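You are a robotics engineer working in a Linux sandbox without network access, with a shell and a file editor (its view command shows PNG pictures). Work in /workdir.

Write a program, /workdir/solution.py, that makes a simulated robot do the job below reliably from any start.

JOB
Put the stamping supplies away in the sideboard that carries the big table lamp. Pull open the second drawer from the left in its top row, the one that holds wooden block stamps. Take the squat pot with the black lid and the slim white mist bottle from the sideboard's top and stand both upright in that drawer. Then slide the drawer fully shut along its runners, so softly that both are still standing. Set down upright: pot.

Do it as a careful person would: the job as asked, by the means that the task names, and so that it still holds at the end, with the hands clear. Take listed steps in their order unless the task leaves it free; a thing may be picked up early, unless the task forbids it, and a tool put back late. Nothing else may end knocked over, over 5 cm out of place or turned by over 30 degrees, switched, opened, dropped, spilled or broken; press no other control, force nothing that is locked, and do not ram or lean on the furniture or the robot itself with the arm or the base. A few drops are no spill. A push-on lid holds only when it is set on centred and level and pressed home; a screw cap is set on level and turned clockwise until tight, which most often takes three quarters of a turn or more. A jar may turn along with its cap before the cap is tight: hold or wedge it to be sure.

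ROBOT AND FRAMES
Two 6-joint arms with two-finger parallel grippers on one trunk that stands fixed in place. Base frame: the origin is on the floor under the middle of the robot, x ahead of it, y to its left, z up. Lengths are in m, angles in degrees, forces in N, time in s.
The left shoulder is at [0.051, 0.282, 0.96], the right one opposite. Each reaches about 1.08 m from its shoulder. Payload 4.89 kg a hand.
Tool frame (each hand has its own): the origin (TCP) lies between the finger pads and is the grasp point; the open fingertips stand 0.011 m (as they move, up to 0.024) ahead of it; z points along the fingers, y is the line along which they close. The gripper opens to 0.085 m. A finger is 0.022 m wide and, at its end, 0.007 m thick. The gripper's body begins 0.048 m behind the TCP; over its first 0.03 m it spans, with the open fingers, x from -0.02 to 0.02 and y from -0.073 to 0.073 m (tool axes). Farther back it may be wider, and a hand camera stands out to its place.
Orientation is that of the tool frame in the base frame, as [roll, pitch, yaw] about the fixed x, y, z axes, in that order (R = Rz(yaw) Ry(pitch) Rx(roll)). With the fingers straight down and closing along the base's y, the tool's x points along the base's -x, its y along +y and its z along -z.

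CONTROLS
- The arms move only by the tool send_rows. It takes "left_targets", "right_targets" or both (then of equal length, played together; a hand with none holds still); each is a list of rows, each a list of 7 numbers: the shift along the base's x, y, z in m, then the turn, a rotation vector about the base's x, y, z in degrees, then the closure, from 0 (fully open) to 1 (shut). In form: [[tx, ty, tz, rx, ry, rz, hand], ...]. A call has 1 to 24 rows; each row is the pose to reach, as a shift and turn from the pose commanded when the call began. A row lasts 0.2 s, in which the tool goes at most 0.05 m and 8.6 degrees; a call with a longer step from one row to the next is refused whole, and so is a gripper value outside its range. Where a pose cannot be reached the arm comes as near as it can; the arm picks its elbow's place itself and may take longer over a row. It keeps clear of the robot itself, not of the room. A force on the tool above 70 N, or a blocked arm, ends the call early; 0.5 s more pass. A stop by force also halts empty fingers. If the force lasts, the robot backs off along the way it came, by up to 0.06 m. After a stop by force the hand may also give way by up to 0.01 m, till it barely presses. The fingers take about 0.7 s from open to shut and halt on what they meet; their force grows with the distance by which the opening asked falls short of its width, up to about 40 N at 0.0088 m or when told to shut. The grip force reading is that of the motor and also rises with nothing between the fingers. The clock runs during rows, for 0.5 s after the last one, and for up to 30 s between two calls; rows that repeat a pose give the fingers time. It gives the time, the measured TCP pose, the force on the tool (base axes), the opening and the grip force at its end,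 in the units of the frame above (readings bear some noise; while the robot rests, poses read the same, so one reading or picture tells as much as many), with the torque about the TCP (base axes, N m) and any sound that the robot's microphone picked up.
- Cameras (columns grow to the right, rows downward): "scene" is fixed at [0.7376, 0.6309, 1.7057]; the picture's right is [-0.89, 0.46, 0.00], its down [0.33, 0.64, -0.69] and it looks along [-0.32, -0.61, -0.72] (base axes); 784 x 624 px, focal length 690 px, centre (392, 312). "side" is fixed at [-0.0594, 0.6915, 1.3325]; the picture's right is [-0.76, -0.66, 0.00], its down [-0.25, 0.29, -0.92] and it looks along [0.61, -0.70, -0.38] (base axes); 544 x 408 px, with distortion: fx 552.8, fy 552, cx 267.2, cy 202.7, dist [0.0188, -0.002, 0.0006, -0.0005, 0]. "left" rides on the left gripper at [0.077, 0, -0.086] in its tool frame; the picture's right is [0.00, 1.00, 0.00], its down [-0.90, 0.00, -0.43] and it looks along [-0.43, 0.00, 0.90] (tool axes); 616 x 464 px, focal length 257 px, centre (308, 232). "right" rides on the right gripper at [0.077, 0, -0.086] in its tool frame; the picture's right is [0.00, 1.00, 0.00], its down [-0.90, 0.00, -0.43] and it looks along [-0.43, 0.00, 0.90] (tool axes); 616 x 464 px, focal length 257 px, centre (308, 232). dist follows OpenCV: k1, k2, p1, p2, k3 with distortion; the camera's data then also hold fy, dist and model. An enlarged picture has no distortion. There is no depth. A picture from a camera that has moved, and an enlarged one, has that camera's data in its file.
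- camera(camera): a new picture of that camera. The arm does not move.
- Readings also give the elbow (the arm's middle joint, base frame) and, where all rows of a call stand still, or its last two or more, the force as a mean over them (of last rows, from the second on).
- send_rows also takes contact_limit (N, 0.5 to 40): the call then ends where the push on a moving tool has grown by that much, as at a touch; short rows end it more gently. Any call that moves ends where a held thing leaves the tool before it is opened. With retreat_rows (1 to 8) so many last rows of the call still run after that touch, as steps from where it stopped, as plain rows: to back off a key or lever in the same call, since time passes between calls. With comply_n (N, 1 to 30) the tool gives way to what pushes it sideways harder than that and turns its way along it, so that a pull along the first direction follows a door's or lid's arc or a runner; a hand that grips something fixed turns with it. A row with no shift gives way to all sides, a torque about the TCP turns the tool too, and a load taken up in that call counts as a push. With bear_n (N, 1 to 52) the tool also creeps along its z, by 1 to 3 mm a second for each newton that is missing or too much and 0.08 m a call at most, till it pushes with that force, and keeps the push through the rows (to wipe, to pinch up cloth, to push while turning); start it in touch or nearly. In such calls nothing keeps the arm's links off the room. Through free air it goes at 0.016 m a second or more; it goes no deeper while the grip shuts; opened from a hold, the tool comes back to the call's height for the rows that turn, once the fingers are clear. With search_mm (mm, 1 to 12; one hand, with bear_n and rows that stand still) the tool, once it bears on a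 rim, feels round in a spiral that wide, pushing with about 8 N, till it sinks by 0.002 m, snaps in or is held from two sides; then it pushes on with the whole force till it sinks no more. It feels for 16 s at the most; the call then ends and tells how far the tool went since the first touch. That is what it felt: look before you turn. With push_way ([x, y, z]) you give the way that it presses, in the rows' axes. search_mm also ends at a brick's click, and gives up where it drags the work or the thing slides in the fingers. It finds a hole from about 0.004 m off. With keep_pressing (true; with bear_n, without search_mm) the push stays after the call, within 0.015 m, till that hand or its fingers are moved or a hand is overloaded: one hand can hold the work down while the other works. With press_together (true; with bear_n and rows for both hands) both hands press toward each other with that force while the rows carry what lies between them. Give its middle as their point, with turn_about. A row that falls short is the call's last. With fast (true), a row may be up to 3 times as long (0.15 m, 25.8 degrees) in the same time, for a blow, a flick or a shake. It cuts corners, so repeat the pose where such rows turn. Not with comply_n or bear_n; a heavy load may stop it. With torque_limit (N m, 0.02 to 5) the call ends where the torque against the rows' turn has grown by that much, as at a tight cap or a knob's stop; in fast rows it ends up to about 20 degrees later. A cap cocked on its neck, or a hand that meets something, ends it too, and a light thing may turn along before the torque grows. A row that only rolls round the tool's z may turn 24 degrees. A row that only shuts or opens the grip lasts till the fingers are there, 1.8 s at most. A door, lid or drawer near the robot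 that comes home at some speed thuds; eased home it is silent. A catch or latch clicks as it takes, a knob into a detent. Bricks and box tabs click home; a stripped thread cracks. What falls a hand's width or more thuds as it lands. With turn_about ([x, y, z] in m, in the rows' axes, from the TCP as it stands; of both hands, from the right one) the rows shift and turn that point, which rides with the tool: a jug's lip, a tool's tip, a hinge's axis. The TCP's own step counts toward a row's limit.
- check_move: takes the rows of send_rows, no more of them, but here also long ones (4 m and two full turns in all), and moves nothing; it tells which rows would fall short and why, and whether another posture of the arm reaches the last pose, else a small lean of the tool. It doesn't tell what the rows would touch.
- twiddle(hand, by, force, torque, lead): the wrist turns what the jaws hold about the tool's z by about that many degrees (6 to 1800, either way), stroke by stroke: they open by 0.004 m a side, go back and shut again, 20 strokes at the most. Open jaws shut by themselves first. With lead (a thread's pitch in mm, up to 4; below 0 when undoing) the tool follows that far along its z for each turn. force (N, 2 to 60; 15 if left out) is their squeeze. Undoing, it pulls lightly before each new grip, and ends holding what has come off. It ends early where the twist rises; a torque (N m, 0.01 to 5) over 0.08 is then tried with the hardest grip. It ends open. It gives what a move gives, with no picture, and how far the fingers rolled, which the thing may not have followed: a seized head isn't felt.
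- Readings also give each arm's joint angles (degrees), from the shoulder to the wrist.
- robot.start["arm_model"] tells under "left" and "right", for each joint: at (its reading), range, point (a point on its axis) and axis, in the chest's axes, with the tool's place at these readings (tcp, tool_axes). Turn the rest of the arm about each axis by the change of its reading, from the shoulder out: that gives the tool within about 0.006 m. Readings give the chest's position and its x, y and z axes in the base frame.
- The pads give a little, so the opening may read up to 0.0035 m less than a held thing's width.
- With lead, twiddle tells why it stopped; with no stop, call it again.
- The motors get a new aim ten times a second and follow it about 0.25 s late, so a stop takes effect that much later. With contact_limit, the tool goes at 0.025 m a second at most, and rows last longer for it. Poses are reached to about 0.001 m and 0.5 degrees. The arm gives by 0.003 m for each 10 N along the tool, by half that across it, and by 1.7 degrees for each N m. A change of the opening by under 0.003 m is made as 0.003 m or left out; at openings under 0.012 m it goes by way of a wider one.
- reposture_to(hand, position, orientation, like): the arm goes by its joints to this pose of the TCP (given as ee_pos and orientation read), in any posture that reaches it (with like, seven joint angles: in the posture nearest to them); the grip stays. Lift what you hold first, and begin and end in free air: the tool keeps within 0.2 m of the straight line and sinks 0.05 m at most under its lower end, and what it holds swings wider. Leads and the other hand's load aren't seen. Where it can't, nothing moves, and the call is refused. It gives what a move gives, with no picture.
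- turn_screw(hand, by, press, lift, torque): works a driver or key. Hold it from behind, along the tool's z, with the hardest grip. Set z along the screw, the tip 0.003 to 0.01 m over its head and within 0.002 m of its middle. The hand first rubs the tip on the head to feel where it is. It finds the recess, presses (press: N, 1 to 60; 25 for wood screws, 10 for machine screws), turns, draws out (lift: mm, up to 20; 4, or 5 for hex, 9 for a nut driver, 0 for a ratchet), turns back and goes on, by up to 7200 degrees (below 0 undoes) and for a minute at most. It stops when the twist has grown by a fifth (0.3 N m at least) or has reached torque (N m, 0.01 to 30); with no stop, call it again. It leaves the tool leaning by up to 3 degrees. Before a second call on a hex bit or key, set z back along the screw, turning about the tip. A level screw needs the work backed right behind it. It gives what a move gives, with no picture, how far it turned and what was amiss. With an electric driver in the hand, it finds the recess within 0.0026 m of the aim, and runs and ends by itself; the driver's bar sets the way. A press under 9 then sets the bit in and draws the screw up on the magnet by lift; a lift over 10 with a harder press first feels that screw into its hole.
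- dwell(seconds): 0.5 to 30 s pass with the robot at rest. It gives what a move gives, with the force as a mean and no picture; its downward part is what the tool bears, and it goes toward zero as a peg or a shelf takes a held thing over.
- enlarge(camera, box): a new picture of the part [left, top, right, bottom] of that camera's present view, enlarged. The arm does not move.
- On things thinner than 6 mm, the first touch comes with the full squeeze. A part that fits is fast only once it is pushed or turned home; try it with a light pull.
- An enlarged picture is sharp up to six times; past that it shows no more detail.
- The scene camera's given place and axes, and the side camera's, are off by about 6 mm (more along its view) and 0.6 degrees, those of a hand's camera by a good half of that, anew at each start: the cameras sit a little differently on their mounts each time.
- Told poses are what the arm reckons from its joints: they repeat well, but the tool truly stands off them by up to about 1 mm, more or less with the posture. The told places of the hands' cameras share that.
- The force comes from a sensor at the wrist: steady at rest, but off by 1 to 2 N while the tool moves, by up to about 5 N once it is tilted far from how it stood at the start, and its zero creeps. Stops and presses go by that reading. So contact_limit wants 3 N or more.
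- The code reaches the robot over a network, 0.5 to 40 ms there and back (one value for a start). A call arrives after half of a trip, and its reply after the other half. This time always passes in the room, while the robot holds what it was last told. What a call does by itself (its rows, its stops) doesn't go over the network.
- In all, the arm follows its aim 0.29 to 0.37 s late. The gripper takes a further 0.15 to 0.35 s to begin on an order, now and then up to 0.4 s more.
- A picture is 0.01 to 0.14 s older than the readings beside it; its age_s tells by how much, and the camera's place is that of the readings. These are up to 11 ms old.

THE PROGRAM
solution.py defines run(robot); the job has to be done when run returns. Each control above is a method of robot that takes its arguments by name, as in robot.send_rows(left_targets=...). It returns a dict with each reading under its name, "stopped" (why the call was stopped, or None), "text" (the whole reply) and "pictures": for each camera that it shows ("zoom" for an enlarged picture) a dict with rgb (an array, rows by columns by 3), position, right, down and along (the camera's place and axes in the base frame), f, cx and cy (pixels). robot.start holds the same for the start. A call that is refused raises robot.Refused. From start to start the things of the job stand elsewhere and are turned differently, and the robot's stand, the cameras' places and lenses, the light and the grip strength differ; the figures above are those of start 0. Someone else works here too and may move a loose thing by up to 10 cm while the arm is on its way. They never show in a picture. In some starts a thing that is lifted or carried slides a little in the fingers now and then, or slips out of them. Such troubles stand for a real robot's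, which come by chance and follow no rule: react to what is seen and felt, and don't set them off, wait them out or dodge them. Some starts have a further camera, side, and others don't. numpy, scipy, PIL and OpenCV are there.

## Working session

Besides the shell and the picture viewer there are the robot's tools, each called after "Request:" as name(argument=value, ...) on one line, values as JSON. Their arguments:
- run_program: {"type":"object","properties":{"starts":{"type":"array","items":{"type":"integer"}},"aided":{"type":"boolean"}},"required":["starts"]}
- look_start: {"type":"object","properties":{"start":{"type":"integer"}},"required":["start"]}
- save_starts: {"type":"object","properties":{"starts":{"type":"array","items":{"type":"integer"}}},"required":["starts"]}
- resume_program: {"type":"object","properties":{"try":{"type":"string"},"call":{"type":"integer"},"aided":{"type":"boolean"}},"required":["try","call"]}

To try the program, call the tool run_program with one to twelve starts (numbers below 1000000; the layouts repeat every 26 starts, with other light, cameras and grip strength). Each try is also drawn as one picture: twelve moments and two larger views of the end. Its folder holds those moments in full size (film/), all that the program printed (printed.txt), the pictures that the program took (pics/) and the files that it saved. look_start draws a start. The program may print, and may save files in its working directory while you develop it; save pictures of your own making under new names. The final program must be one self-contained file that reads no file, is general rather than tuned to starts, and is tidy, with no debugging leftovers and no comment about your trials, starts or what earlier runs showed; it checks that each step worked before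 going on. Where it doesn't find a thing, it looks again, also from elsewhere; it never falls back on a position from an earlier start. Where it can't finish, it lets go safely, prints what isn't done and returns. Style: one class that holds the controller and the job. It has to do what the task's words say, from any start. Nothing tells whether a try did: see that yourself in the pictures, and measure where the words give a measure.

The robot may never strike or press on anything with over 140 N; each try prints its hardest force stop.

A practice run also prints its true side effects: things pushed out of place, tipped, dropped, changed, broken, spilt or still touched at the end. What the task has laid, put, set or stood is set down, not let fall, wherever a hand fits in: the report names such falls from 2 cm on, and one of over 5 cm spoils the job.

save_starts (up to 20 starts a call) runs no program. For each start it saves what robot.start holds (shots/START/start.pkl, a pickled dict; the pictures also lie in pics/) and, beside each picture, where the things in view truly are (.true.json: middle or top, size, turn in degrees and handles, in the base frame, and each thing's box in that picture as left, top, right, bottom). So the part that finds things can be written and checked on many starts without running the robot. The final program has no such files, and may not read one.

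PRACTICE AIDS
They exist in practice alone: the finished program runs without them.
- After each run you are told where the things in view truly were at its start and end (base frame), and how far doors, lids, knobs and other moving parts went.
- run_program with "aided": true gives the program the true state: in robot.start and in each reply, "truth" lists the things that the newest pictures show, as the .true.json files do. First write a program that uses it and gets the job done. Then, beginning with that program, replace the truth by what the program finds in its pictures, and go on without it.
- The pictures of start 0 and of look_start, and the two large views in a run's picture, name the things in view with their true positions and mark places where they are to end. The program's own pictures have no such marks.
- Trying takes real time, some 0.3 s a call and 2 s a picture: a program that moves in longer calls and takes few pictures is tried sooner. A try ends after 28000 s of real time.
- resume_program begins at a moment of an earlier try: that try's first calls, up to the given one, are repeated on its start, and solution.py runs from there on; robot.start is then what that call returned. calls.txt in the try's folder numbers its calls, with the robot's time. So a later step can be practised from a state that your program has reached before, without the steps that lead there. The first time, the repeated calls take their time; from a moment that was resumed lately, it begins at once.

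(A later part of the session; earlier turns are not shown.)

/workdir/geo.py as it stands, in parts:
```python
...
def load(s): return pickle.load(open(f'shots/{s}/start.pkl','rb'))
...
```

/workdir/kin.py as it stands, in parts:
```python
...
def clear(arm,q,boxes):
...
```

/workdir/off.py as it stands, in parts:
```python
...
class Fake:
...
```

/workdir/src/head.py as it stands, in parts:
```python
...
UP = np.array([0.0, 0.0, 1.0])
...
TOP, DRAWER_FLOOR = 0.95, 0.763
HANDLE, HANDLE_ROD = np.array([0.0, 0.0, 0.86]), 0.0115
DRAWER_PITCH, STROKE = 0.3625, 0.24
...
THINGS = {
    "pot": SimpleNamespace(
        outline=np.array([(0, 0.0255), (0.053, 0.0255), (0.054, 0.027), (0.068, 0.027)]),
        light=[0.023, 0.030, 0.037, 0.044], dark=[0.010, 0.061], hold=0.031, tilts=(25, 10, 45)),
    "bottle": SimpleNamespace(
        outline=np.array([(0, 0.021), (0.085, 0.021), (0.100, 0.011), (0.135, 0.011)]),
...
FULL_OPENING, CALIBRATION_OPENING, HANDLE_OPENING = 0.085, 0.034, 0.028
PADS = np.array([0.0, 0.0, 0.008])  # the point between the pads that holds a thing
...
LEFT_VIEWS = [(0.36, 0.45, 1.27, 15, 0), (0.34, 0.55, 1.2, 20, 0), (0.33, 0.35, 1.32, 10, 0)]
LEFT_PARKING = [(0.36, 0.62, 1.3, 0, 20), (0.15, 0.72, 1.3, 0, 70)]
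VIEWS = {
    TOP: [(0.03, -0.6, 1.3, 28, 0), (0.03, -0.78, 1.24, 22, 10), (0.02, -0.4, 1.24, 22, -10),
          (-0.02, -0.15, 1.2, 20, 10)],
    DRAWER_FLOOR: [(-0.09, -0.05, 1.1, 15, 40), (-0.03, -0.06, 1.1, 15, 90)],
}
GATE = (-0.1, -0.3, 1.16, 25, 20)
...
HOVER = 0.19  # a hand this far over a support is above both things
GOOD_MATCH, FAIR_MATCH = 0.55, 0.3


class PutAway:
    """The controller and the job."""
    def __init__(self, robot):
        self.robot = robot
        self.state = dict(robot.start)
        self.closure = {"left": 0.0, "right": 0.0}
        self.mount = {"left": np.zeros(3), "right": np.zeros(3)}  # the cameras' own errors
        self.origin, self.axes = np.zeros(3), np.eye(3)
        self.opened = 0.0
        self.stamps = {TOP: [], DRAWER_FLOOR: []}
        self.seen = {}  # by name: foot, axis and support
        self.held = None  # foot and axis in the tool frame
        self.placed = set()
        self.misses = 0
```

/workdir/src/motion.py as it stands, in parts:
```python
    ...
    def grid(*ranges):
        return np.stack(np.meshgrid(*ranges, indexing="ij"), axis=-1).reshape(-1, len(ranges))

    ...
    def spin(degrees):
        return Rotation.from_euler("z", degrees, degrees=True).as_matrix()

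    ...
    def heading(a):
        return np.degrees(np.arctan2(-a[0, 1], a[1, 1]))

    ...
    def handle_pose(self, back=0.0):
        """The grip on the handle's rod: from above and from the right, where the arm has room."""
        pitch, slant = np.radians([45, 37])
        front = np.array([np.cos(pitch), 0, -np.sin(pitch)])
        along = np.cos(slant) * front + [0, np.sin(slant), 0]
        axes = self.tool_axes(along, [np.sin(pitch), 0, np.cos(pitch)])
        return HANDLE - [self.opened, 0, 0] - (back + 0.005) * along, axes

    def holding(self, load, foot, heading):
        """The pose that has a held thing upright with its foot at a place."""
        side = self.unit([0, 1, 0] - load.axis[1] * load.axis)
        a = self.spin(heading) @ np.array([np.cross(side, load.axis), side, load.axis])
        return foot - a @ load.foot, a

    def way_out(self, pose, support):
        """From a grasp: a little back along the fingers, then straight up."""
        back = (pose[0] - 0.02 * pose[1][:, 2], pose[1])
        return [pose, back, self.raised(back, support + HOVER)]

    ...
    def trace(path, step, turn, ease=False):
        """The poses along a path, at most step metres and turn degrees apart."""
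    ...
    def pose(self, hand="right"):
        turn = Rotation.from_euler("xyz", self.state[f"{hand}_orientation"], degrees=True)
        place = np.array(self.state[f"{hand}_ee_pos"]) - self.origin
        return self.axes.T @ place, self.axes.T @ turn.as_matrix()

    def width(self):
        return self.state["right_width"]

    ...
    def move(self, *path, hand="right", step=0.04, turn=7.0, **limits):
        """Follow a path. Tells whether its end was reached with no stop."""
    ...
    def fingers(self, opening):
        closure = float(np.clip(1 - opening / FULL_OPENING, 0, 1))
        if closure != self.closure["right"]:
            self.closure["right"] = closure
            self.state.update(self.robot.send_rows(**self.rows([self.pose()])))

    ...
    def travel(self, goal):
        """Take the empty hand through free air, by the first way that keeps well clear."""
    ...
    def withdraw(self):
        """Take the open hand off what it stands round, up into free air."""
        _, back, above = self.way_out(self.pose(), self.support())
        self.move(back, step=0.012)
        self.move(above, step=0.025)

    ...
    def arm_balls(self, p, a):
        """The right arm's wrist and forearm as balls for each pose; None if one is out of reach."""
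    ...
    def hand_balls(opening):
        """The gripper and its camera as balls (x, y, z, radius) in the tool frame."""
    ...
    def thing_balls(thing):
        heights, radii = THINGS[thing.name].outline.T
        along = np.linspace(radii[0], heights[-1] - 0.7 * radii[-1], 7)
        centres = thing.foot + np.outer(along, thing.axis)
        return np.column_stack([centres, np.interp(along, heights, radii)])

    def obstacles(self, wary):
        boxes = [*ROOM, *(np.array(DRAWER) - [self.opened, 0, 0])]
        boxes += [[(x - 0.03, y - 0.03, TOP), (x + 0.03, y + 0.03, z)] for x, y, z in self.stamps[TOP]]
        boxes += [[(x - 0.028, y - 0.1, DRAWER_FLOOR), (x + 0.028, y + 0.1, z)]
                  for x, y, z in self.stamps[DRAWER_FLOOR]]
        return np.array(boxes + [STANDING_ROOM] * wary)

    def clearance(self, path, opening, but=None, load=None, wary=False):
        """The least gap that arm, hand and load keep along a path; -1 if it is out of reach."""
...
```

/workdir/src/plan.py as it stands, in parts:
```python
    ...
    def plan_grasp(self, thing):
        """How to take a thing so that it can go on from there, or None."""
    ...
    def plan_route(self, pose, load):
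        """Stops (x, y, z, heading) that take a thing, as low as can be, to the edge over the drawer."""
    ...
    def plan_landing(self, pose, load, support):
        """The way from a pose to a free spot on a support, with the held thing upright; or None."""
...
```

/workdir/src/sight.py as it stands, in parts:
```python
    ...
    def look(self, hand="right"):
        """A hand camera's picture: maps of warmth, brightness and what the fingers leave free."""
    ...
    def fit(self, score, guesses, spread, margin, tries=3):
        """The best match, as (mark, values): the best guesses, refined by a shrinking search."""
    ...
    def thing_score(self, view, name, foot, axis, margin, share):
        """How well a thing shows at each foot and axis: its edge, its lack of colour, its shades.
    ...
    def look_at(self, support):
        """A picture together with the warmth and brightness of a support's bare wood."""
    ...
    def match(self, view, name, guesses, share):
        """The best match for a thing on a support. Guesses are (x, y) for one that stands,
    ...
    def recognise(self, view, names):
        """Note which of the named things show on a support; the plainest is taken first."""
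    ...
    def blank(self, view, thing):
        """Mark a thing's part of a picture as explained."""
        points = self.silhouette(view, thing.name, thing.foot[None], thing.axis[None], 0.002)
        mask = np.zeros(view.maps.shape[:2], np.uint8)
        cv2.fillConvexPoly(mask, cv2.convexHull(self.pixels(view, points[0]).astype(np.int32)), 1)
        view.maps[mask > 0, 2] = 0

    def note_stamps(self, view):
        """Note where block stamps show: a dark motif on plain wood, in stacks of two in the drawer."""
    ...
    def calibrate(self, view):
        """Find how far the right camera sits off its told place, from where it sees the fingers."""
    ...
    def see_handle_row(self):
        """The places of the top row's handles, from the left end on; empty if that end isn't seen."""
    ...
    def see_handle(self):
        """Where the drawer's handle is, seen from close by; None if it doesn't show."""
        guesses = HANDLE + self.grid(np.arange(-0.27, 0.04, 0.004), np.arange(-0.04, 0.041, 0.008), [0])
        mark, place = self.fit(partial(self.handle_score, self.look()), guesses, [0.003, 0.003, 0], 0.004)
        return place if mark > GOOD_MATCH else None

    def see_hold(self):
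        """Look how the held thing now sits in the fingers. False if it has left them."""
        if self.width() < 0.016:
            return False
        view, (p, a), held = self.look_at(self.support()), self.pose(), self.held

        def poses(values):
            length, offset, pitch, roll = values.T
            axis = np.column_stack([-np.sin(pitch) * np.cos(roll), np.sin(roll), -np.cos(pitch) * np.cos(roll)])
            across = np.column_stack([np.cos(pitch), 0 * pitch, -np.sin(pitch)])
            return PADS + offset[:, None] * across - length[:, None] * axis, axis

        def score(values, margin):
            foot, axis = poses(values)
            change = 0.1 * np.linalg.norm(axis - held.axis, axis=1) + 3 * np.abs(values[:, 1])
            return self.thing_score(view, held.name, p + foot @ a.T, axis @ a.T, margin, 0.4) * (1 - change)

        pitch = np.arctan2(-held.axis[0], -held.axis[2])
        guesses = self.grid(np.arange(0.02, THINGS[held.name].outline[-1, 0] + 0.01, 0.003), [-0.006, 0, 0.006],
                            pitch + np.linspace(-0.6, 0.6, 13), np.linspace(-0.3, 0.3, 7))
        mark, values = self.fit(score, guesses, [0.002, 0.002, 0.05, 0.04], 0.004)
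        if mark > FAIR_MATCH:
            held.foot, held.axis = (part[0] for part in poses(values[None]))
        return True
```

```bash
cd /workdir && cat lg.py mont.py; ls runs; ls runs/008_start1; cat runs/008_start1/log.txt | cut -c1-260; cat runs/008_start1/printed.txt | head -30
```

```text
import pickle,cv2,numpy as np
def load_log(run):
    L=pickle.load(open(f'/workdir/runs/{run}/log.pkl','rb'))
    for e in L:
        for p in e['pics'].values(): p['rgb']=cv2.imdecode(p['rgb'],1)
    return L
import sys,cv2,numpy as np
def mont(files,out,cols,w=None,labels=None):
    ims=[cv2.imread(f) if isinstance(f,str) else f for f in files]
    if w is None: w=ims[0].shape[1]
    h=int(w*ims[0].shape[0]/ims[0].shape[1])
    rows=(len(ims)+cols-1)//cols
    M=np.zeros((rows*h,cols*w,3),np.uint8)
    for i,im in enumerate(ims):
        s=min(w/im.shape[1],h/im.shape[0])
        im=cv2.resize(im,(int(im.shape[1]*s),int(im.shape[0]*s)),interpolation=cv2.INTER_AREA if s<1 else cv2.INTER_CUBIC)
        l=labels[i] if labels else (files[i][-30:] if isinstance(files[i],str) else '')
        cv2.putText(im,l,(3,14),0,0.45,(0,0,255),1)
        M[i//cols*h:i//cols*h+im.shape[0],i%cols*w:i%cols*w+im.shape[1]]=im
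    cv2.imwrite(out,M)
if __name__=='__main__':
    mont(sys.argv[4:],sys.argv[1],int(sys.argv[2]),int(sys.argv[3]))
003_start3
004_start3
005_start3
006_start3
007_start0
007_start1
007_start10
007_start12
007_start14
007_start23
007_start6
007_start9
008_start1
008_start10
008_start14
008_start9
calls.txt
film
film.png
log.pkl
log.txt
pics
printed.txt
solution.py
# 1 t 2.6 l 9 [0.3602 0.4499 1.2698] F [-0.1, -0.4, -0.3] w 0.0851 q [-41, -35, 0, 98, 74, 80, -40] 
# 3 t 6.7 l 17 [0.1493 0.7203 1.3005] F [0.0, 0.3, -0.3] w 0.0851 q [-99, -22, 0, 83, 61, 89, -29] 
clear 0.02558396046610459 -0.008334473306657403
# 4 t 12.0 r 23 [-0.0388 -0.0581  0.8985] F [-2.2, -0.3, 1.3] w 0.0344 q [37, 47, 0, 96, 204, 73, 116] 
# 6 t 15.9 r 8 [0.0002 0.     0.8597] F [-1.9, 0.0, 1.3] w 0.0344 q [39, 57, 0, 81, 199, 74, 117] 
# 7 t 17.4 r 1 [ 0.0007 -0.0001  0.8602] F [-0.2, 0.1, 4.1] w 0.0115 q [39, 57, 0, 81, 199, 74, 117] 
# 8 t 18.6 r 3 [-0.0001 -0.0002  0.8601] F [7.6, 1.0, 3.8] w 0.0115 q [39, 57, 0, 81, 199, 74, 117] 
# 9 t 19.9 r 3 [-0.0069  0.      0.8601] F [8.1, 3.1, 4.2] w 0.0115 q [39, 57, 0, 82, 199, 75, 117] 
# 10 t 25.0 r 22 [-0.241  -0.0002  0.8601] F [8.1, 2.3, 2.9] w 0.0115 q [56, 48, 0, 104, 214, 89, 125] 
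opened 0.24170000000000003
# 11 t 27.3 r 1 [-0.2411 -0.0002  0.8601] F [-2.1, 0.6, 1.0] w 0.034 q [56, 48, 0, 104, 214, 89, 125] 
# 12 t 32.8 r 24 [-0.1614 -0.0778  1.091 ] F [-2.4, 0.3, 1.2] w 0.034 q [38, 17, 0, 97, 151, 62, 35] 
# 13 t 35.4 r 10 [-0.0906 -0.0996  1.1   ] F [-0.9, -0.4, 0.4] w 0.034 q [38, 23, 0, 77, 122, 77, -29] 
# 14 t 37.1 r 1 [-0.0906 -0.0995  1.0998] F [-1.0, -0.5, 0.1] w 0.0851 q [38, 23, 0, 77, 122, 77, -29] 
# 16 t 41.6 r 19 [ 0.0501 -0.6001  1.2703] F [-0.2, 0.5, -0.2] w 0.0851 q [-3, 1, 0, 79, 105, 88, -3] 
pot az -30 clear 0.019065811818423064
# 18 t 44.1 r 9 [ 0.0325 -0.8191  1.1347] F [0.3, 0.5, -0.2] w 0.0851 q [-23, 0, 0, 100, 125, 92, 6] 
# 20 t 46.4 r 8 [ 0.0759 -0.8433  1.0286] F [-0.2, 0.3, 0.3] w 0.0851 q [-23, 11, 0, 104, 141, 92, 5] 
# 22 t 48.9 r 5 [ 0.0926 -0.8531  0.9884] F [0.7, -0.4, 0.3] w 0.0851 q [-24, 16, 0, 105, 146, 92, 5] 
# 24 t 51.2 r 1 [ 0.0922 -0.8531  0.9887] F [0.4, -0.4, 2.8] w 0.0536 q [-24, 16, 0, 105, 146, 92, 5] 
lift 0.04 0.027142568326402928 place 0.01980000000000001 -0.0066558609816049635
# 26 t 52.7 r 4 [ 0.0919 -0.8527  1.0277] F [0.6, 0.9, -2.3] w 0.0536 q [-23, 13, 0, 101, 140, 92, 5] 
   inhand pot [0.0022 0.0007 0.0041] tilt 1 w 0.0536
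# 28 t 57.8 r 22 [ 0.0648 -0.3697  1.0275] F [-0.2, -0.4, -1.5] w 0.0536 q [20, 19, 0, 93, 136, 98, 18] 
   inhand pot [0.0017 0.0007 0.0042] tilt 1 w 0.0536
# 30 t 60.9 r 12 [ 0.0655 -0.1203  1.0277] F [-0.5, -0.1, -1.7] w 0.0536 q [37, 39, 0, 62, 125, 99, 20] 
   inhand pot [0.0024 0.0004 0.0041] tilt 1 w 0.0536
# 32 t 64.8 r 16 [-0.0966  0.0952  1.028 ] F [-0.9, -0.5, -0.4] w 0.0536 q [48, 50, 0, 42, 114, 77, -29] 
   inhand pot [0.0019 0.0003 0.0035] tilt 1 w 0.0536
# 34 t 67.5 r 10 [-0.0971  0.095   0.8368] F [-1.0, -0.8, -0.4] w 0.0536 q [48, 58, 0, 57, 136, 77, -29] 
   inhand pot [0.0022 0.0009 0.0043] tilt 1 w 0.0536
# 36 t 71.7 r 21 [-0.0967  0.095   0.8014] F [-1.8, -0.7, 1.4] w 0.0536 q [48, 60, 0, 57, 139, 77, -29] ["stopped in row 18 (right hand): the force on the tool changed by as much as was asked; the commanded pose now lies on the row's line, as far along as the 
down [0.     0.     0.0004]
# 38 t 73.4 r 1 [-0.0968  0.095   0.8015] F [-1.9, -0.6, 0.7] w 0.0788 q [48, 60, 0, 57, 139, 77, -29] 
# 39 t 76.8 r 14 [-0.0973  0.0947  1.0999] F [-0.4, 0.3, -0.5] w 0.0788 q [48, 50, 0, 32, 104, 77, -29] 
# 40 t 78.1 r 1 [-0.0973  0.0947  1.0999] F [-0.3, 0.1, -0.6] w 0.0848 q [48, 50, 0, 32, 104, 77, -29] 
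# 41 t 80.2 r 7 [-0.0899 -0.1003  1.1001] F [-1.3, 0.4, -0.3] w 0.0848 q [38, 23, 0, 77, 121, 77, -29] 
# 43 t 84.7 r 19 [ 0.05 -0.6   1.27] F [0.4, 0.7, -0.8] w 0.0848 q [-3, 1, 0, 79, 105, 88, -3] 
bottle az 0 clear 0.0445
# 45 t 87.2 r 9 [ 0.144  -0.7815  1.1349] F [-0.8, 0.4, 0.6] w 0.0848 q [-23, 9, 0, 101, 153, 73, -17] 
# 47 t 89.7 r 9 [ 0.2338 -0.7823  1.0464] F [-0.9, 0.1, 0.3] w 0.0848 q [-20, 26, 0, 93, 162, 75, -14] 
# 49 t 92.1 r 5 [ 0.2652 -0.782   1.0143] F [-0.4, 0.0, 1.5] w 0.0848 q [-19, 32, 0, 89, 164, 76, -13] 
# 51 t 94.5 r 1 [ 0.2651 -0.7821  1.0145] F [-0.3, 0.0, 1.5] w 0.0396 q [-19, 32, 0, 89, 164, 76, -13] 
lift 0.04 0.025170171323235707 place -0.015517943709870467 -0.03258184319492852
# 53 t 96.0 r 4 [ 0.2649 -0.7814  1.055 ] F [-0.2, 0.0, -1.5] w 0.0403 q [-19, 29, 0, 86, 159, 76, -13] 
   inhand bottle [-0.0015  0.0004 -0.0028] tilt 0 w 0.0403
# 55 t 100.9 r 21 [ 0.0647 -0.3701  1.0549] F [-0.1, 0.3, 0.3] w 0.0403 q [22, 17, 0, 104, 164, 106, 16] 
   inhand bottle [ 0.0152 -0.0009  0.0355] tilt 5 w 0.0403
# 57 t 104.2 r 13 [ 0.0655 -0.1204  1.0549] F [-0.4, -0.8, 0.8] w 0.0403 q [39, 35, 0, 76, 154, 107, 17] 
   inhand bottle [ 0.0151 -0.0013  0.0357] tilt 5 w 0.0403
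# 59 t 108.1 r 16 [-0.097   0.0148  1.0551] F [-2.1, -0.3, -0.1] w 0.0353 q [41, 33, 0, 78, 149, 64, -29] 
   inhand bottle [ 0.0162 -0.0021  0.0404] tilt 14 w 0.0353
# 61 t 110.8 r 10 [-0.0964  0.015   0.8732] F [-3.8, -1.7, 18.5] w 0.0347 q [41, 47, 0, 85, 171, 63, -29] 
   inhand bottle [ 0.0164 -0.0023  0.0407] tilt 14 w 0.0347
# 63 t 111.9 r 21 [-0.0962  0.0149  0.8732] F [-0.8, 0.1, 1.8] w 0.0347 q [41, 47, 0, 85, 171, 63, -29] ["stopped in row 3 (right hand): the force on the tool changed by as much as was asked; the commanded pose now lies on the row's line, as far along as the t
down [ 0.0005 -0.0001  0.0452]
# 65 t 113.4 r 1 [-0.0969  0.0158  0.8729] F [-1.2, -0.1, 1.0] w 0.0652 q [41, 47, 0, 85, 170, 63, -29] 
# 66 t 116.4 r 12 [-0.0965  0.0155  1.1002] F [-1.0, 0.7, 0.2] w 0.0652 q [41, 31, 0, 74, 144, 63, -29] 
# 67 t 118.1 r 1 [-0.0964  0.0154  1.1003] F [-1.1, 0.7, 0.2] w 0.0851 q [41, 31, 0, 74, 144, 63, -29] 
# 68 t 120.2 r 6 [-0.091  -0.1     1.0992] F [-1.5, -0.3, 0.5] w 0.0851 q [38, 23, 0, 77, 122, 77, -29] 
# 70 t 125.7 r 24 [-0.2437 -0.0462  1.0474] F [-2.2, 0.6, 1.1] w 0.034 q [53, 23, 0, 111, 195, 87, 124] 
# 71 t 127.5 r 6 [-0.261  -0.029   0.8784] F [-2.7, 0.8, 1.2] w 0.034 q [56, 44, 0, 111, 217, 89, 126] 
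# 73 t 129.8 r 4 [-0.2417  0.0004  0.8601] F [-2.3, 0.3, 0.5] w 0.034 q [56, 48, 0, 104, 214, 89, 125] 
# 74 t 131.3 r 1 [-0.2415  0.0005  0.8603] F [-1.5, 0.5, 1.9] w 0.0115 q [56, 48, 0, 104, 214, 89, 125] 
# 75 t 136.7 r 24 [-0.0655  0.0001  0.86  ] F [-12.3, -1.3, 1.8] w 0.0115 q [42, 54, 0, 89, 203, 77, 119] 
# 76 t 138.8 r 7 [-0.0151  0.0002  0.8605] F [-12.3, -3.0, 1.2] w 0.0115 q [40, 56, 0, 83, 199, 75, 117] 
# 77 t 141.7 r 20 [0.0008 0.0002 0.8603] F [-3.8, 0.1, 1.7] w 0.0115 q [39, 57, 0, 81, 198, 74, 117] ["stopped in row 12 (right hand): the force on the tool changed by as much as was asked; the commanded pose now lies on the row's line, as far along as the too
shut 9.999999999998899e-05
# 78 t 142.9 r 1 [0.0009 0.0008 0.8604] F [-4.9, 0.0, -0.8] w 0.034 q [39, 57, 0, 81, 199, 75, 117] 
# 79 t 144.6 r 5 [-0.0382 -0.0587  0.8988] F [-2.0, 1.0, 0.6] w 0.034 q [37, 47, 0, 96, 203, 73, 116] 
# 81 t 146.9 r 8 [-0.1406 -0.2003  1.0504] F [-2.4, 0.1, 1.1] w 0.034 q [30, 13, 0, 124, 196, 67, 112] 
```

View /workdir/start0/pics/000_scene.png

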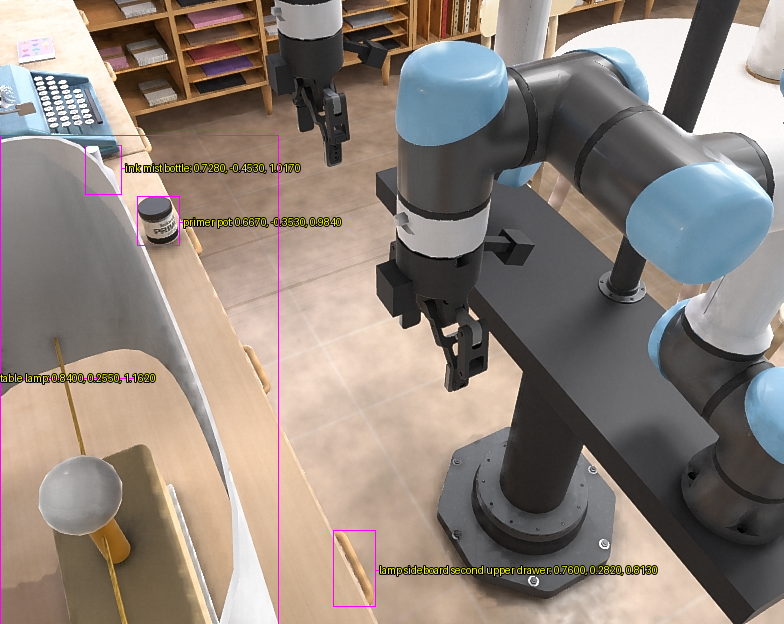

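```bash
cd /workdir && cat > src/job.py <<'EOF'

    # ---------------------------------------------------------------- the drawer

    def find_sideboard(self):
        """Count the top row's handles from its left end and set the frame on the second."""
        for view in LEFT_VIEWS:
            self.move(self.station(*view), hand="left")
            row = self.see_handle_row()
            if len(row):
                break
        parked = self.move(*(self.station(*stop) for stop in LEFT_PARKING), hand="left")
        if not (parked and len(row)):
            return False
        dx, dy, _ = row[0] - row[-1]
        yaw = np.degrees(np.arctan2(-dx, dy))
        self.origin, self.axes = row[1] * [1, 1, 0], self.spin(yaw if abs(yaw) > YAW_NOISE else 0)
        return True

    def find_handle(self):
        """Look at the handle from before it, if need be from other distances."""
        for back in (0.06, 0.09, 0.04):
            place = self.see_handle() if self.travel(self.handle_pose(back)) else None
            if place is not None:
                return place
        return None

    def gauge_drawer(self):
        """See how far the drawer stands open."""
        place = self.find_handle()
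        if place is not None:
            self.opened = -place[0]
        return place is not None

    def take_handle(self):
        if not self.move(self.handle_pose(), step=0.005, contact_limit=8):
            return False
        self.fingers(0)
        return abs(self.width() - HANDLE_ROD) < 0.005

    def leave_handle(self):
        self.fingers(HANDLE_OPENING)
        p, a = self.pose()
        self.move((p - 0.06 * a[:, 2], a), step=0.012)

    def slide(self, goal, step, **limits):
        """Move the gripped drawer along its runners. Tells whether nothing stopped it."""
        p, a = self.pose()
        self.move((p + [self.opened - goal, 0, 0], a), step=step, **limits)
        self.opened += p[0] - self.pose()[0][0]
        return not self.state["stopped"] and self.width() > HANDLE_ROD / 2

    def open_drawer(self):
        self.fingers(CALIBRATION_OPENING)
        for back in (0.08, 0.12):
            if self.travel(self.handle_pose(back)) and self.calibrate(self.look()):
                break
        self.fingers(HANDLE_OPENING)
        place = self.find_handle()
        if place is None:
            return False
        self.origin += self.axes @ (place - HANDLE)
        for _ in range(3):
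            if self.take_handle():
                for _ in range(4):
                    if self.opened > STROKE - 0.002 or not self.slide(STROKE, 0.012):
                        break
            self.leave_handle()
            if self.gauge_drawer() and self.opened > STROKE - 0.015:
                return self.holds_stamps()
        return False

    def holds_stamps(self):
        for view in VIEWS[DRAWER_FLOOR]:
            if not self.stamps[DRAWER_FLOOR] and self.travel(self.station(*view)):
                self.note_stamps(self.look_at(DRAWER_FLOOR))
        return bool(self.stamps[DRAWER_FLOOR])

    def shut_drawer(self):
        """Push the drawer in slowly and creep the last stretch, till it is felt to be home."""
        self.fingers(HANDLE_OPENING)
        self.gauge_drawer()
        for _ in range(3):
            if self.take_handle() and (self.opened < 0.015 or self.slide(0.012, 0.008)):
                for _ in range(6):
                    before = self.opened
                    free = self.slide(before - 0.019, 0.0008, contact_limit=10)
                    if not free and before - self.opened < 0.001:
                        break
            self.leave_handle()
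            if self.gauge_drawer() and self.opened < 0.003:
                return self.move(self.handle_pose(0.14))
        return False

    # ---------------------------------------------------------------- the things

    def locate(self):
        """Look for the things whose places aren't known, first on the support under the hand."""
        supports = sorted(VIEWS, key=lambda support: support != self.searching)
        stations = [(rank > 0, support, view)
                    for support in supports for rank, view in enumerate(VIEWS[support])]
        for _, support, station in sorted(stations, key=lambda entry: entry[0]):
            missing = [name for name in THINGS if name not in self.seen]
            if not missing:
                return
            self.fingers(FULL_OPENING)
            if self.travel(self.station(*station)):
                view = self.look_at(support)
                for thing in self.seen.values():
                    self.blank(view, thing)
                self.recognise(view, missing)
                self.note_stamps(view)

    def forget(self, support):
        """Things on a support may have moved: they are to be looked for again."""
        self.seen = {name: thing for name, thing in self.seen.items() if thing.support != support}
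        self.searching = support

    def track(self, thing):
        """Look at a thing again. Gives its small shift, or None if it is no longer there."""
        steps = np.arange(-0.04, 0.041, 0.004)
        guesses = thing.values + self.grid(steps, steps, [0.0])[:, :len(thing.values)]
        again = self.match(self.look_at(thing.support), thing.name, guesses, 0.4)
        shift = again.foot - thing.foot
        return shift if again.mark > FAIR_MATCH and np.linalg.norm(shift) < 0.012 else None

    def pick(self, grasp):
        """Come down round a thing, looking all the way, and shut the fingers on it."""
        thing, (goal, back, above) = grasp.thing, grasp.path
        self.fingers(grasp.opening)
        if not self.travel(above):
            return False
        for p, a in [*self.trace([above, back], 0.04, 90), goal]:
            shift = self.track(thing)
            if shift is None or not self.move((p + shift, a), step=0.005, contact_limit=5):
                self.withdraw()
                return False
        self.fingers(0)
        if abs(self.width() - 2 * THINGS[thing.name].outline[0, 1]) > 0.008:
            self.release()
            return False
        self.held = grasp.load
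        self.seen.pop(thing.name)
        self.placed.discard(thing.name)
        return True

    def release(self):
        self.fingers(max(self.width(), self.load_width()) + 0.02)
        self.held = None
        self.withdraw()

    def load_width(self):
        return 2 * THINGS[self.held.name].outline[0, 1] if self.held else 0.0

    def carry(self, path):
        """Take the held thing along a path in short legs. False once it has shifted in the fingers."""
        foot, axis = self.held.foot, self.held.axis
        for leg in self.trace([self.pose(), *path], 0.12, 45):
            if not (self.move(leg, step=0.016, turn=5) and self.see_hold()):
                return False
            if np.linalg.norm(self.held.foot - foot) > 0.012 or self.held.axis @ axis < np.cos(np.radians(8)):
                return False
        return True

    def lower(self, support):
        """Go straight down till the held thing is felt to stand. Tells whether it does."""
        for limit in (4, 6, 8):
            p, a = self.pose()
            height = (p + a @ self.held.foot)[2] - support
            if self.width() < 0.016 or (height < 0.004 and self.state["stopped"]):
                break
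            self.move((p - (height + 0.02) * UP, a), step=0.003, contact_limit=limit)
        return self.width() > 0.016

    def set_down(self, support):
        """Stand the held thing on a free spot of a support and let go. False if there is no way."""
        for _ in range(3):
            landing = self.plan_landing(self.pose(), self.held, support)
            if landing is None:
                return False
            if self.carry(landing.path) or self.width() < 0.016:
                break
        name = self.held.name
        if self.width() > 0.016:
            over = self.holding(self.held, landing.spot + 0.05 * UP, landing.heading)
            if over[0][2] < self.pose()[0][2]:
                self.move(over, step=0.016)
            if self.lower(support):
                self.placed.add(name)
        self.release()
        self.forget(support)
        return True

    def deliver(self, grasp):
        """Take the held thing to the drawer. One that lay, or that shifts on the way, is
        first stood up, to be taken anew."""
        support = grasp.thing.support
        if support == TOP and grasp.thing.axis[2] > 0.9:
            stops = self.plan_route(self.pose(), self.held)
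            if stops is not None and self.carry([self.holding(self.held, s[:3], s[3]) for s in stops]):
                support = DRAWER_FLOOR
        if self.width() < 0.016 or not (self.set_down(support) or self.set_down(TOP)):
            self.let_go()
            self.forget(self.support())

    def let_go(self):
        """Put down what is held right where the hand is, and take the hand away."""
        if self.held:
            self.lower(self.support())
        self.release()

    def effort(self, grasp):
        """How high a thing has to be carried."""
        if grasp.thing.support != TOP or grasp.thing.axis[2] < 0.9:
            return TOP
        stops = self.plan_route(grasp.path[0], grasp.load)
        return np.inf if stops is None else stops[0, 2]

    def stow_things(self):
        for _ in range(16):
            self.locate()
            inside = [name for name, thing in self.seen.items()
                      if thing.support == DRAWER_FLOOR and thing.axis[2] > 0.9]
            waiting = [self.seen[name] for name in THINGS
                       if name in self.seen and not (name in inside and name in self.placed)]
            grasps = [grasp for grasp in map(self.plan_grasp, waiting) if grasp]
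            if not grasps:
                return len(inside) == len(THINGS)
            grasp = min(grasps, key=self.effort)
            if self.pick(grasp):
                self.deliver(grasp)
            else:
                self.misses += 1
                self.forget(grasp.thing.support)
        return False

    # ---------------------------------------------------------------- the job

    def run(self):
        steps = [("find the drawer", self.find_sideboard),
                 ("pull open the drawer with the block stamps", self.open_drawer),
                 ("stand the pot and the bottle in the drawer", self.stow_things),
                 ("shut the drawer", self.shut_drawer)]
        for index, (_, step) in enumerate(steps):
            try:
                done = step()
            except self.robot.Refused as refusal:
                print("A call was refused:", refusal)
                done = False
                self.let_go()
            if not done:
                print("Not done:", "; ".join(words for words, _ in steps[index:]))
                return
        print("The pot and the bottle stand in the drawer, and it is shut.")
EOF
cat > src/tail.py <<'EOF'


def run(robot):
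    PutAway(robot).run()
EOF
python3 - <<'EOF'
import re
s=open('/workdir/src/head.py').read()
s=s.replace('GOOD_MATCH, FAIR_MATCH = 0.55, 0.3\n','GOOD_MATCH, FAIR_MATCH = 0.55, 0.3\nYAW_NOISE = 1.5  # degrees by which a square row of handles may look askew\n')
s=s.replace("        self.placed = set()\n","        self.placed = set()\n        self.searching = TOP\n")
open('/workdir/src/head.py','w').write(s)
s=open('/workdir/src/sight.py').read()
i=s.index('    def see_hold(self):')
s=s[:i]+'''    def see_hold(self):
        """Look how the held thing now sits in the fingers. False if it has left them."""
        if self.width() < 0.016:
            return False
        view, (p, a), held = self.look_at(self.support()), self.pose(), self.held

        def poses(values):
            length, pitch = values.T
            axis = np.column_stack([-np.sin(pitch), 0 * pitch, -np.cos(pitch)])
            return PADS - length[:, None] * axis, axis

        def score(values, margin):
            foot, axis = poses(values)
            return self.thing_score(view, held.name, p + foot @ a.T, axis @ a.T, margin, 0.4)

        now = np.array([np.linalg.norm(PADS - held.foot), np.arctan2(-held.axis[0], -held.axis[2])])
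        guesses = now + self.grid(np.arange(-0.004, 0.06, 0.002), np.linspace(-0.6, 0.6, 25))
        mark, values = self.fit(score, guesses, [0.002, 0.04], 0.004)
        if mark > FAIR_MATCH and mark > 1.3 * score(now[None], 0.004)[0]:
            held.foot, held.axis = (part[0] for part in poses(values[None]))
        return True
'''
open('/workdir/src/sight.py','w').write(s)
EOF
cat > src/dev.py <<'EOF'

import pickle,re,builtins,copy,time,traceback
_LOG=[]
def print(*a,**k): _LOG.append(' '.join(str(x) for x in a))
np.set_printoptions(precision=4,suppress=True,linewidth=200)
class Dev:
    N={'pot':'primer pot','bottle':'ink mist bottle'}
    def __init__(s,r):
        s.r=r;s.start=r.start;s.Refused=r.Refused;s.T={};s.log=[];s.n=0;s.job=None;s.where=[];s.note(r.start,'start',{})
    def note(s,rep,what,kw):
        for t in rep.get('truth') or []:
            if 'centre' in t: s.T[t['name']]=t
        if what=='check_move':
            if 'fall short' in rep['text']: print('#',s.n,'check',rep['text'][:200])
            return
        j=s.job
        extra=[l[:150] for l in rep['text'].split('\n') if not re.match(r'(t:|left_|right_|chest|(left|right) joints allow)',l) and l.strip()]
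        if what in('send_rows','dwell'):
            h='left' if 'left_targets' in kw else 'right'
            print('#',s.n,'t',rep['t'],h[0],len(kw.get(h+'_targets',[])),np.round(j.axes.T@(np.array(rep[h+'_ee_pos'])-j.origin),4),'F',rep[h+'_force'],'w',rep[h+'_width'],'q',[int(x) for x in rep[h+'_joint angles']],extra or '')
        if rep.get('pictures'):
            e=dict(n=s.n,pics={k:{a:(cv2.imencode('.png',b,[cv2.IMWRITE_PNG_COMPRESSION,1])[1] if a=='rgb' else b) for a,b in v.items()} for k,v in rep['pictures'].items() if k in('left','right','zoom')},truth=rep.get('truth'),T=dict(s.T),where=list(s.where))
            if j: e.update(job=copy.deepcopy({k:v for k,v in j.__dict__.items() if k not in('robot','state') and not callable(v)}),state={k:v for k,v in j.state.items() if k not in('pictures','truth','text','arm_model')})
            else: e.update(state={k:v for k,v in rep.items() if k not in('pictures','truth','text')})
            s.log.append(e)
    def __getattr__(s,name):
        def f(**kw):
            rep=getattr(s.r,name)(**kw);s.n+=1;s.note(rep,name,kw);return rep
        return f
    def centre(s,name):
        t=s.T.get(s.N[name]);j=s.job
        return (j.axes.T@(np.array(t['centre'])-j.origin),t['tilt']) if t else (np.full(3,np.nan),-1)
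    def thing(s,t):
        c,tilt=s.centre(t.name)
        return f"{t.name} {t.foot.round(3)} up {t.axis[2]:.1f} mark {t.mark:.2f} err {((t.foot+t.axis*THINGS[t.name].outline[-1,0]/2-c)*1e3).round(0)} tilt {tilt};"
    def report(s,name,args,out):
        j=s.job
        if name=='recognise': return ' '.join(s.thing(t) for t in j.seen.values())
        if name=='note_stamps': return np.array(j.stamps[args[0].support]).round(2).tolist()
        if name=='calibrate': return f"{out} {j.mount['right']}"
        if name=='track': return f"{out} {s.thing(s.last)}"
        if name=='see_hold':
            p,a=j.pose();H=j.held;c,tilt=s.centre(H.name)
            return f"{out} len {np.linalg.norm(PADS-H.foot):.3f} tilt {np.degrees(np.arccos(min(1,(a@H.axis)[2]))):.0f} true {(a.T@(c-p)*1e3).round(0)} {tilt} err {((p+a@(H.foot+H.axis*THINGS[H.name].outline[-1,0]/2)-c)*1e3).round(0)} fit {s.fitted[0]:.2f} {s.fitted[1]}"
        if name=='plan_grasp': return out and f"{out.thing.name} heading {j.heading(out.path[0][1]):.0f} tilt {np.degrees(np.arccos(-out.path[0][1][2,2])):.0f} open {out.opening}"
        if name=='plan_landing': return out and f"{out.spot} {out.heading:.0f}"
        if name=='plan_route': return out if out is None else out.round(3).tolist()
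        if name=='gauge_drawer': return f"{out} {j.opened:.4f} {s.fitted[0]:.2f}"
        if name=='see_handle_row': return np.array(out).round(3).tolist()
        return out
    def attach(s,j):
        s.job=j
        def wrap(name):
            g=getattr(j,name)
            def f(*a,**k):
                s.where.append(name);t0=time.process_time()
                try: out=g(*a,**k)
                finally: s.where.pop()
                if name=='match': s.last=out
                elif name=='fit': s.fitted=out
                elif not(name=='plan_landing' and 'plan_grasp' in s.where) and not(name=='travel' and out):
                    dt=time.process_time()-t0
                    print(' '*len(s.where),s.n,name,s.report(name,a,out),f'cpu {dt:.1f}' if dt>1 and name[:4] in('plan','reco','see_') else '')
                return out
            setattr(j,name,f)
        for n in 'match fit recognise note_stamps calibrate track see_hold plan_grasp plan_landing plan_route gauge_drawer see_handle_row see_handle travel take_handle pick carry lower set_down find_sideboard open_drawer stow_things shut_drawer'.split():
            if hasattr(j,n): wrap(n)
    def save(s):
        pickle.dump(s.log,open('log.pkl','wb'));open('log.txt','w').write('\n'.join(_LOG)+'\n');builtins.print(_LOG[-1]);_LOG.clear()

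def run(robot):
    d=Dev(robot);j=PutAway(d);d.attach(j)
    try: j.run()
    except Exception: print(traceback.format_exc())
    finally: d.save()
EOF
cat > mk.sh <<'EOF'
#!/bin/bash
cd /workdir
cat src/head.py src/motion.py src/sight.py src/plan.py src/job.py src/${1:-dev}.py > solution.py
python3 -c "import ast;ast.parse(open('/workdir/solution.py').read())" && wc -l solution.py
EOF
chmod +x mk.sh; ./mk.sh
cat > p1.py <<'EOF'
# offline planner test over random positions and stands
import os,sys
os.environ['PARTS']='head motion sight plan job'
from off import *
rng=np.random.default_rng(int(sys.argv[1]));N=int(sys.argv[2])
def job(hx,hy):
    j=PutAway(Fake({}));j.origin=np.array([hx,hy,0]);j.opened=.24
    j.stamps[DRAWER_FLOOR]=[np.array([.02,y,.819]) for y in(-.11,-.04,.04,.11)]
    return j
def T(n,x,y,s=TOP): return SimpleNamespace(name=n,foot=np.array([x,y,s]),axis=UP,support=s)
if __name__=='__main__':
  for hx in(.508,.558,.608):
    for hy in(.232,.332):
        j=job(hx,hy);o=[]
        for op in(0,.12,.24):
            j.opened=op;o+=[j.clearance([j.handle_pose(b)],.028,wary=True) for b in(0,.06,.14)]
        print(hx,hy,np.round(o,3),[round(j.clearance([j.station(*v)],.085,wary=True),3) for s in VIEWS for v in VIEWS[s]+[GATE]])
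  for k in range(N):
    j=job(rng.choice([.508,.558,.608]),rng.uniform(.232,.332))
    while 1:
        P=rng.uniform((.05,-.87),(.38,-.36),(2,2))
        if np.linalg.norm(P[0]-P[1])>.09:break
    j.seen={'pot':T('pot',*P[0]),'bottle':T('bottle',*P[1])};t0=time.time();out=[]
    for step in range(2):
        gs=[g for g in map(j.plan_grasp,[t for t in j.seen.values() if t.support==TOP]) if g]
        if not gs: out.append('NOGRASP');break
        g=min(gs,key=j.effort);n=g.thing.name;j.seen.pop(n)
        r=j.plan_route(g.path[0],g.load)
        if r is None: out.append(n+' NOROUTE');break
        L=j.plan_landing(j.holding(g.load,r[-1,:3],r[-1,3]),g.load,DRAWER_FLOOR)
        if L is None: out.append(n+' NOLAND');break
        out.append(f"{n} h{j.heading(g.path[0][1]):.0f} t{np.degrees(np.arccos(-g.path[0][1][2,2])):.0f} o{g.opening:.2f} gap {j.clearance(g.path,g.opening,n):.3f} lift {r[0,2]-TOP:.2f} n{len(r)} -> {L.spot[:2].round(3)} {L.heading:.0f}")
        j.seen[n]=T(n,*L.spot)
    print(j.origin[:2].round(2),P.round(2).tolist(),' | '.join(out),f'{time.time()-t0:.1f}s')
EOF
python3 p1.py 0 24
```

```text
981 solution.py
0.508 0.232 [-0.005  0.025  0.07   0.006  0.04   0.086  0.006  0.04   0.086] [0.195, 0.136, 0.099, 0.102, 0.111, 0.069, -0.0, 0.111]
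0.508 0.332 [-0.005  0.025  0.07   0.006  0.04   0.086  0.006  0.04   0.086] [0.195, 0.136, 0.099, 0.102, 0.111, 0.069, -0.0, 0.111]
0.558 0.232 [-0.005  0.025  0.07   0.006  0.04   0.086  0.006  0.04   0.086] [0.195, 0.136, 0.099, 0.102, 0.111, 0.069, -0.0, 0.111]
0.558 0.332 [-0.005  0.025  0.07   0.006  0.04   0.086  0.006  0.04   0.086] [0.195, 0.136, 0.099, 0.102, 0.111, 0.069, -0.0, 0.111]
0.608 0.232 [-0.005  0.025  0.07   0.006  0.04   0.086  0.006  0.04   0.086] [0.195, 0.136, 0.099, 0.102, 0.111, 0.069, -0.0, 0.111]
0.608 0.332 [-0.005  0.025  0.07   0.006  0.04   0.086  0.006  0.04   0.086] [0.195, 0.136, 0.099, 0.102, 0.111, 0.069, -0.0, 0.111]
[0.61 0.26] [[0.06, -0.86], [0.32, -0.4]] pot h-0 t25 o0.07 gap 0.013 lift 0.02 n3 -> [-0.095  0.1  ] 105 | bottle h15 t36 o0.09 gap 0.056 lift 0.02 n3 -> [-0.095  0.038] 105 0.2s
[0.56 0.29] [[0.29, -0.59], [0.36, -0.45]] pot h15 t25 o0.09 gap 0.024 lift 0.02 n3 -> [-0.11  0.1 ] 105 | bottle h15 t36 o0.09 gap 0.056 lift 0.02 n3 -> [-0.095  0.038] 105 0.2s
[0.61 0.32] [[0.23, -0.72], [0.19, -0.86]] pot h15 t25 o0.09 gap 0.024 lift 0.02 n3 -> [-0.11  0.1 ] 105 | bottle h15 t36 o0.06 gap 0.015 lift 0.02 n3 -> [-0.095  0.038] 105 0.2s
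[0.51 0.24] [[0.27, -0.54], [0.25, -0.67]] pot h15 t25 o0.09 gap 0.024 lift 0.02 n3 -> [-0.11  0.1 ] 105 | bottle h15 t36 o0.09 gap 0.056 lift 0.02 n3 -> [-0.095  0.038] 105 0.2s
[0.56 0.33] [[0.28, -0.54], [0.28, -0.67]] pot h15 t25 o0.09 gap 0.024 lift 0.02 n3 -> [-0.11  0.1 ] 105 | bottle h15 t36 o0.09 gap 0.056 lift 0.02 n3 -> [-0.11   0.038] 105 0.2s
[0.61 0.25] [[0.29, -0.6], [0.15, -0.62]] pot h45 t25 o0.09 gap 0.024 lift 0.02 n4 -> [-0.095  0.1  ] 105 | bottle h15 t36 o0.09 gap 0.056 lift 0.02 n3 -> [-0.095  0.038] 105 0.4s
[0.61 0.33] [[0.16, -0.67], [0.34, -0.75]] pot h15 t25 o0.09 gap 0.024 lift 0.02 n3 -> [-0.095  0.088] 105 | bottle h15 t36 o0.09 gap 0.056 lift 0.02 n3 -> [-0.095  0.025] 105 0.3s
[0.61 0.29] [[0.08, -0.45], [0.31, -0.75]] pot h15 t25 o0.09 gap 0.024 lift 0.02 n3 -> [-0.095  0.1  ] 105 | bottle h15 t36 o0.09 gap 0.056 lift 0.02 n3 -> [-0.095  0.038] 105 0.2s
[0.61 0.24] [[0.16, -0.79], [0.2, -0.46]] pot h15 t25 o0.09 gap 0.024 lift 0.02 n3 -> [-0.095  0.1  ] 105 | bottle h15 t36 o0.09 gap 0.056 lift 0.02 n3 -> [-0.095  0.038] 105 0.2s
[0.61 0.26] [[0.07, -0.66], [0.12, -0.82]] pot h15 t25 o0.09 gap 0.024 lift 0.02 n3 -> [-0.095  0.1  ] 105 | bottle h15 t36 o0.09 gap 0.036 lift 0.02 n3 -> [-0.095  0.038] 105 0.3s
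[0.56 0.26] [[0.27, -0.77], [0.36, -0.68]] pot h15 t25 o0.09 gap 0.024 lift 0.02 n3 -> [-0.095  0.1  ] 105 | bottle h15 t36 o0.09 gap 0.056 lift 0.02 n3 -> [-0.095  0.038] 105 0.2s
[0.56 0.24] [[0.21, -0.65], [0.25, -0.36]] pot h15 t25 o0.09 gap 0.024 lift 0.02 n3 -> [-0.095  0.1  ] 105 | bottle h15 t36 o0.09 gap 0.014 lift 0.02 n4 -> [-0.095  0.038] 105 0.2s
[0.56 0.28] [[0.3, -0.62], [0.22, -0.47]] pot h15 t25 o0.09 gap 0.024 lift 0.02 n4 -> [-0.095  0.1  ] 105 | bottle h15 t36 o0.09 gap 0.056 lift 0.02 n3 -> [-0.095  0.038] 105 0.4s
[0.61 0.27] [[0.29, -0.51], [0.36, -0.81]] pot h15 t25 o0.09 gap 0.024 lift 0.02 n3 -> [-0.095  0.1  ] 105 | bottle h-0 t36 o0.09 gap 0.015 lift 0.02 n3 -> [-0.095  0.038] 105 0.2s
[0.51 0.32] [[0.37, -0.86], [0.34, -0.37]] pot h-75 t25 o0.09 gap 0.015 lift 0.02 n3 -> [-0.11  0.05] 105 | bottle NOLAND 0.5s
[0.61 0.33] [[0.1, -0.37], [0.34, -0.45]] pot h15 t25 o0.09 gap 0.024 lift 0.02 n3 -> [-0.11   0.088] 105 | bottle h15 t36 o0.09 gap 0.056 lift 0.02 n3 -> [-0.095  0.025] 105 1.1s
[0.51 0.26] [[0.31, -0.4], [0.14, -0.6]] pot h15 t25 o0.09 gap 0.024 lift 0.02 n3 -> [-0.11  0.1 ] 105 | bottle h15 t36 o0.09 gap 0.056 lift 0.02 n3 -> [-0.095  0.038] 105 0.2s
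[0.56 0.28] [[0.36, -0.85], [0.29, -0.56]] pot h-45 t25 o0.07 gap 0.014 lift 0.02 n3 -> [-0.095  0.1  ] 105 | bottle h15 t36 o0.09 gap 0.056 lift 0.02 n3 -> [-0.095  0.038] 105 0.2s
[0.56 0.3 ] [[0.06, -0.48], [0.22, -0.4]] pot h15 t25 o0.09 gap 0.024 lift 0.02 n3 -> [-0.11  0.1 ] 105 | bottle h15 t36 o0.09 gap 0.048 lift 0.02 n3 -> [-0.095  0.038] 105 0.2s
[0.51 0.24] [[0.33, -0.84], [0.16, -0.65]] bottle h15 t36 o0.09 gap 0.056 lift 0.02 n3 -> [-0.11  0.1 ] 105 | pot h-30 t25 o0.07 gap 0.016 lift 0.02 n3 -> [-0.095  0.038] 105 1.2s
[0.61 0.29] [[0.14, -0.75], [0.34, -0.75]] pot h15 t25 o0.09 gap 0.024 lift 0.02 n3 -> [-0.095  0.1  ] 105 | bottle h15 t36 o0.09 gap 0.056 lift 0.02 n3 -> [-0.095  0.038] 105 0.2s
[0.61 0.24] [[0.15, -0.57], [0.23, -0.46]] pot h15 t25 o0.09 gap 0.024 lift 0.02 n3 -> [-0.095  0.1  ] 105 | bottle h15 t36 o0.09 gap 0.056 lift 0.02 n3 -> [-0.095  0.038] 105 0.2s
[0.51 0.26] [[0.19, -0.45], [0.26, -0.38]] pot h15 t25 o0.09 gap 0.024 lift 0.02 n3 -> [-0.11  0.1 ] 105 | bottle h15 t36 o0.09 gap 0.032 lift 0.02 n3 -> [-0.095  0.038] 105 0.2s
[0.56 0.27] [[0.23, -0.57], [0.33, -0.8]] pot h15 t25 o0.09 gap 0.024 lift 0.02 n3 -> [-0.095  0.1  ] 105 | bottle h15 t36 o0.09 gap 0.019 lift 0.02 n3 -> [-0.095  0.038] 105 0.3s
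```

```bash
cd /workdir && cat > p2.py <<'EOF'
import sys
sys.argv=['',0,0]
from p1 import *
def worst(j,path,opening,load=None):
    p,a=map(np.array,zip(path[0],*j.trace(path,.015,6.)))
    arm=j.arm_balls(p,a)
    if arm is None: return 'reach'
    own=np.vstack([j.hand_balls(opening),*([j.thing_balls(load)] if load else [])])
    c=np.hstack([arm[...,:3],p[:,None]+own[:,:3]@a.transpose(0,2,1)])[:,:,None]
    lo,hi=j.obstacles(False).transpose(1,0,2)
    g=np.linalg.norm(c-np.clip(c,lo,hi),axis=3)-np.r_[arm[0,:,3],own[:,3]][None,:,None]
    k=np.unravel_index(g.argmin(),g.shape);return f"{g.min()*1e3:3.0f}b{k[1]:02d}o{k[2]:02d}"
if __name__=='__main__':
  for hx,hy in((.508,.232),(.608,.332)):
    j=job(hx,hy)
    for n,y in(('pot',.1),('bottle',.03)):
        g=j.plan_grasp(T(n,.2,-.6));print(hx,hy,n)
        for x in(.13,.145,.16):
            print(x,[worst(j,j.way_out(j.holding(g.load,np.array([x-.24,y,DRAWER_FLOOR]),h),DRAWER_FLOOR),2*THINGS[n].outline[0,1]+.02) for h in(45,60,75,90,105,120)])
EOF
python3 p2.py; grep -h "handles\|drawer" runs/008_start1/printed.txt | head; python3 - <<'EOF'
import json,glob
t=json.load(open(sorted(glob.glob('/workdir/shots/0/pics/*scene*.true.json'))[0]));print(json.dumps(t)[:1500])
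EOF
```

```text
0.508 0.232 pot
0.13 ['-23b12o07', ' -9b12o07', ' -5b02o07', '  2b02o07', ' 17b31o07', ' 16b05o00']
0.145 ['-20b12o07', ' -8b02o07', ' -5b02o07', '  6b02o07', ' 11b05o00', ' 14b05o00']
0.16 [' -6b02o07', ' -8b02o07', ' -3b02o07', ' 10b05o00', '  6b05o00', ' 11b24o13']
0.508 0.232 bottle
0.13 ['-23b12o07', '-15b12o07', ' -8b02o07', '  2b02o07', ' 22b31o07', ' 25b05o00']
0.145 ['-23b12o07', ' -8b02o07', '-10b02o07', '  5b02o07', ' 18b05o00', ' 21b12o00']
0.16 ['-14b12o07', '-16b02o07', '-10b02o07', ' 11b02o07', ' 13b05o00', '  6b12o00']
0.608 0.332 pot
0.13 ['-23b12o07', ' -9b12o07', ' -5b02o07', '  2b02o07', ' 17b31o07', 'reach']
0.145 ['-20b12o07', ' -7b02o07', ' -4b02o07', '  6b02o07', ' 13b05o00', 'reach']
0.16 [' -5b02o07', ' -8b02o07', ' -3b02o07', ' 12b05o00', 'reach', 'reach']
0.608 0.332 bottle
0.13 ['-23b12o07', '-15b12o07', ' -8b02o07', '  2b02o07', ' 22b31o07', ' 24b05o00']
0.145 ['-23b12o07', ' -7b02o07', '-10b02o07', '  5b02o07', ' 17b05o00', ' 21b12o00']
0.16 ['-14b12o07', '-16b02o07', '-10b02o07', ' 11b02o07', ' 11b05o00', '  6b12o00']
{"time_s": 0.0, "things": [{"name": "lamp sideboard second upper drawer", "centre": [0.76, 0.282, 0.813], "handles": [[0.608, 0.282, 0.86]], "moves": "slides", "axis": [-1.0, 0.0, 0.0], "now": 0.0, "shut_open": [0.0, 0.26], "box": [333, 530, 375, 606]}, {"name": "primer pot", "centre": [0.667, -0.353, 0.984], "size": [0.054, 0.051, 0.068], "yaw": -145.0, "tilt": 0, "foot_top_z": [0.95, 1.018], "box": [137, 196, 179, 245]}, {"name": "ink mist bottle", "centre": [0.728, -0.453, 1.017], "size": [0.042, 0.042, 0.135], "yaw": -138.0, "tilt": 0, "foot_top_z": [0.95, 1.085], "box": [85, 145, 121, 194]}, {"name": "table lamp", "centre": [0.84, 0.255, 1.162], "size": [0.52, 0.23, 0.425], "yaw": -90.0, "tilt": 0, "foot_top_z":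 [0.95, 1.375], "box": [0, 135, 278, 624]}, {"name": "table lamp cord", "centre": [0.82, 0.447, 0.964], "corners": [[0.85, 0.5, 0.996], [0.821, 0.505, 0.964], [0.779, 0.42, 0.953], [0.86, 0.376, 0.97]], "top_z": 1.003}]}
```

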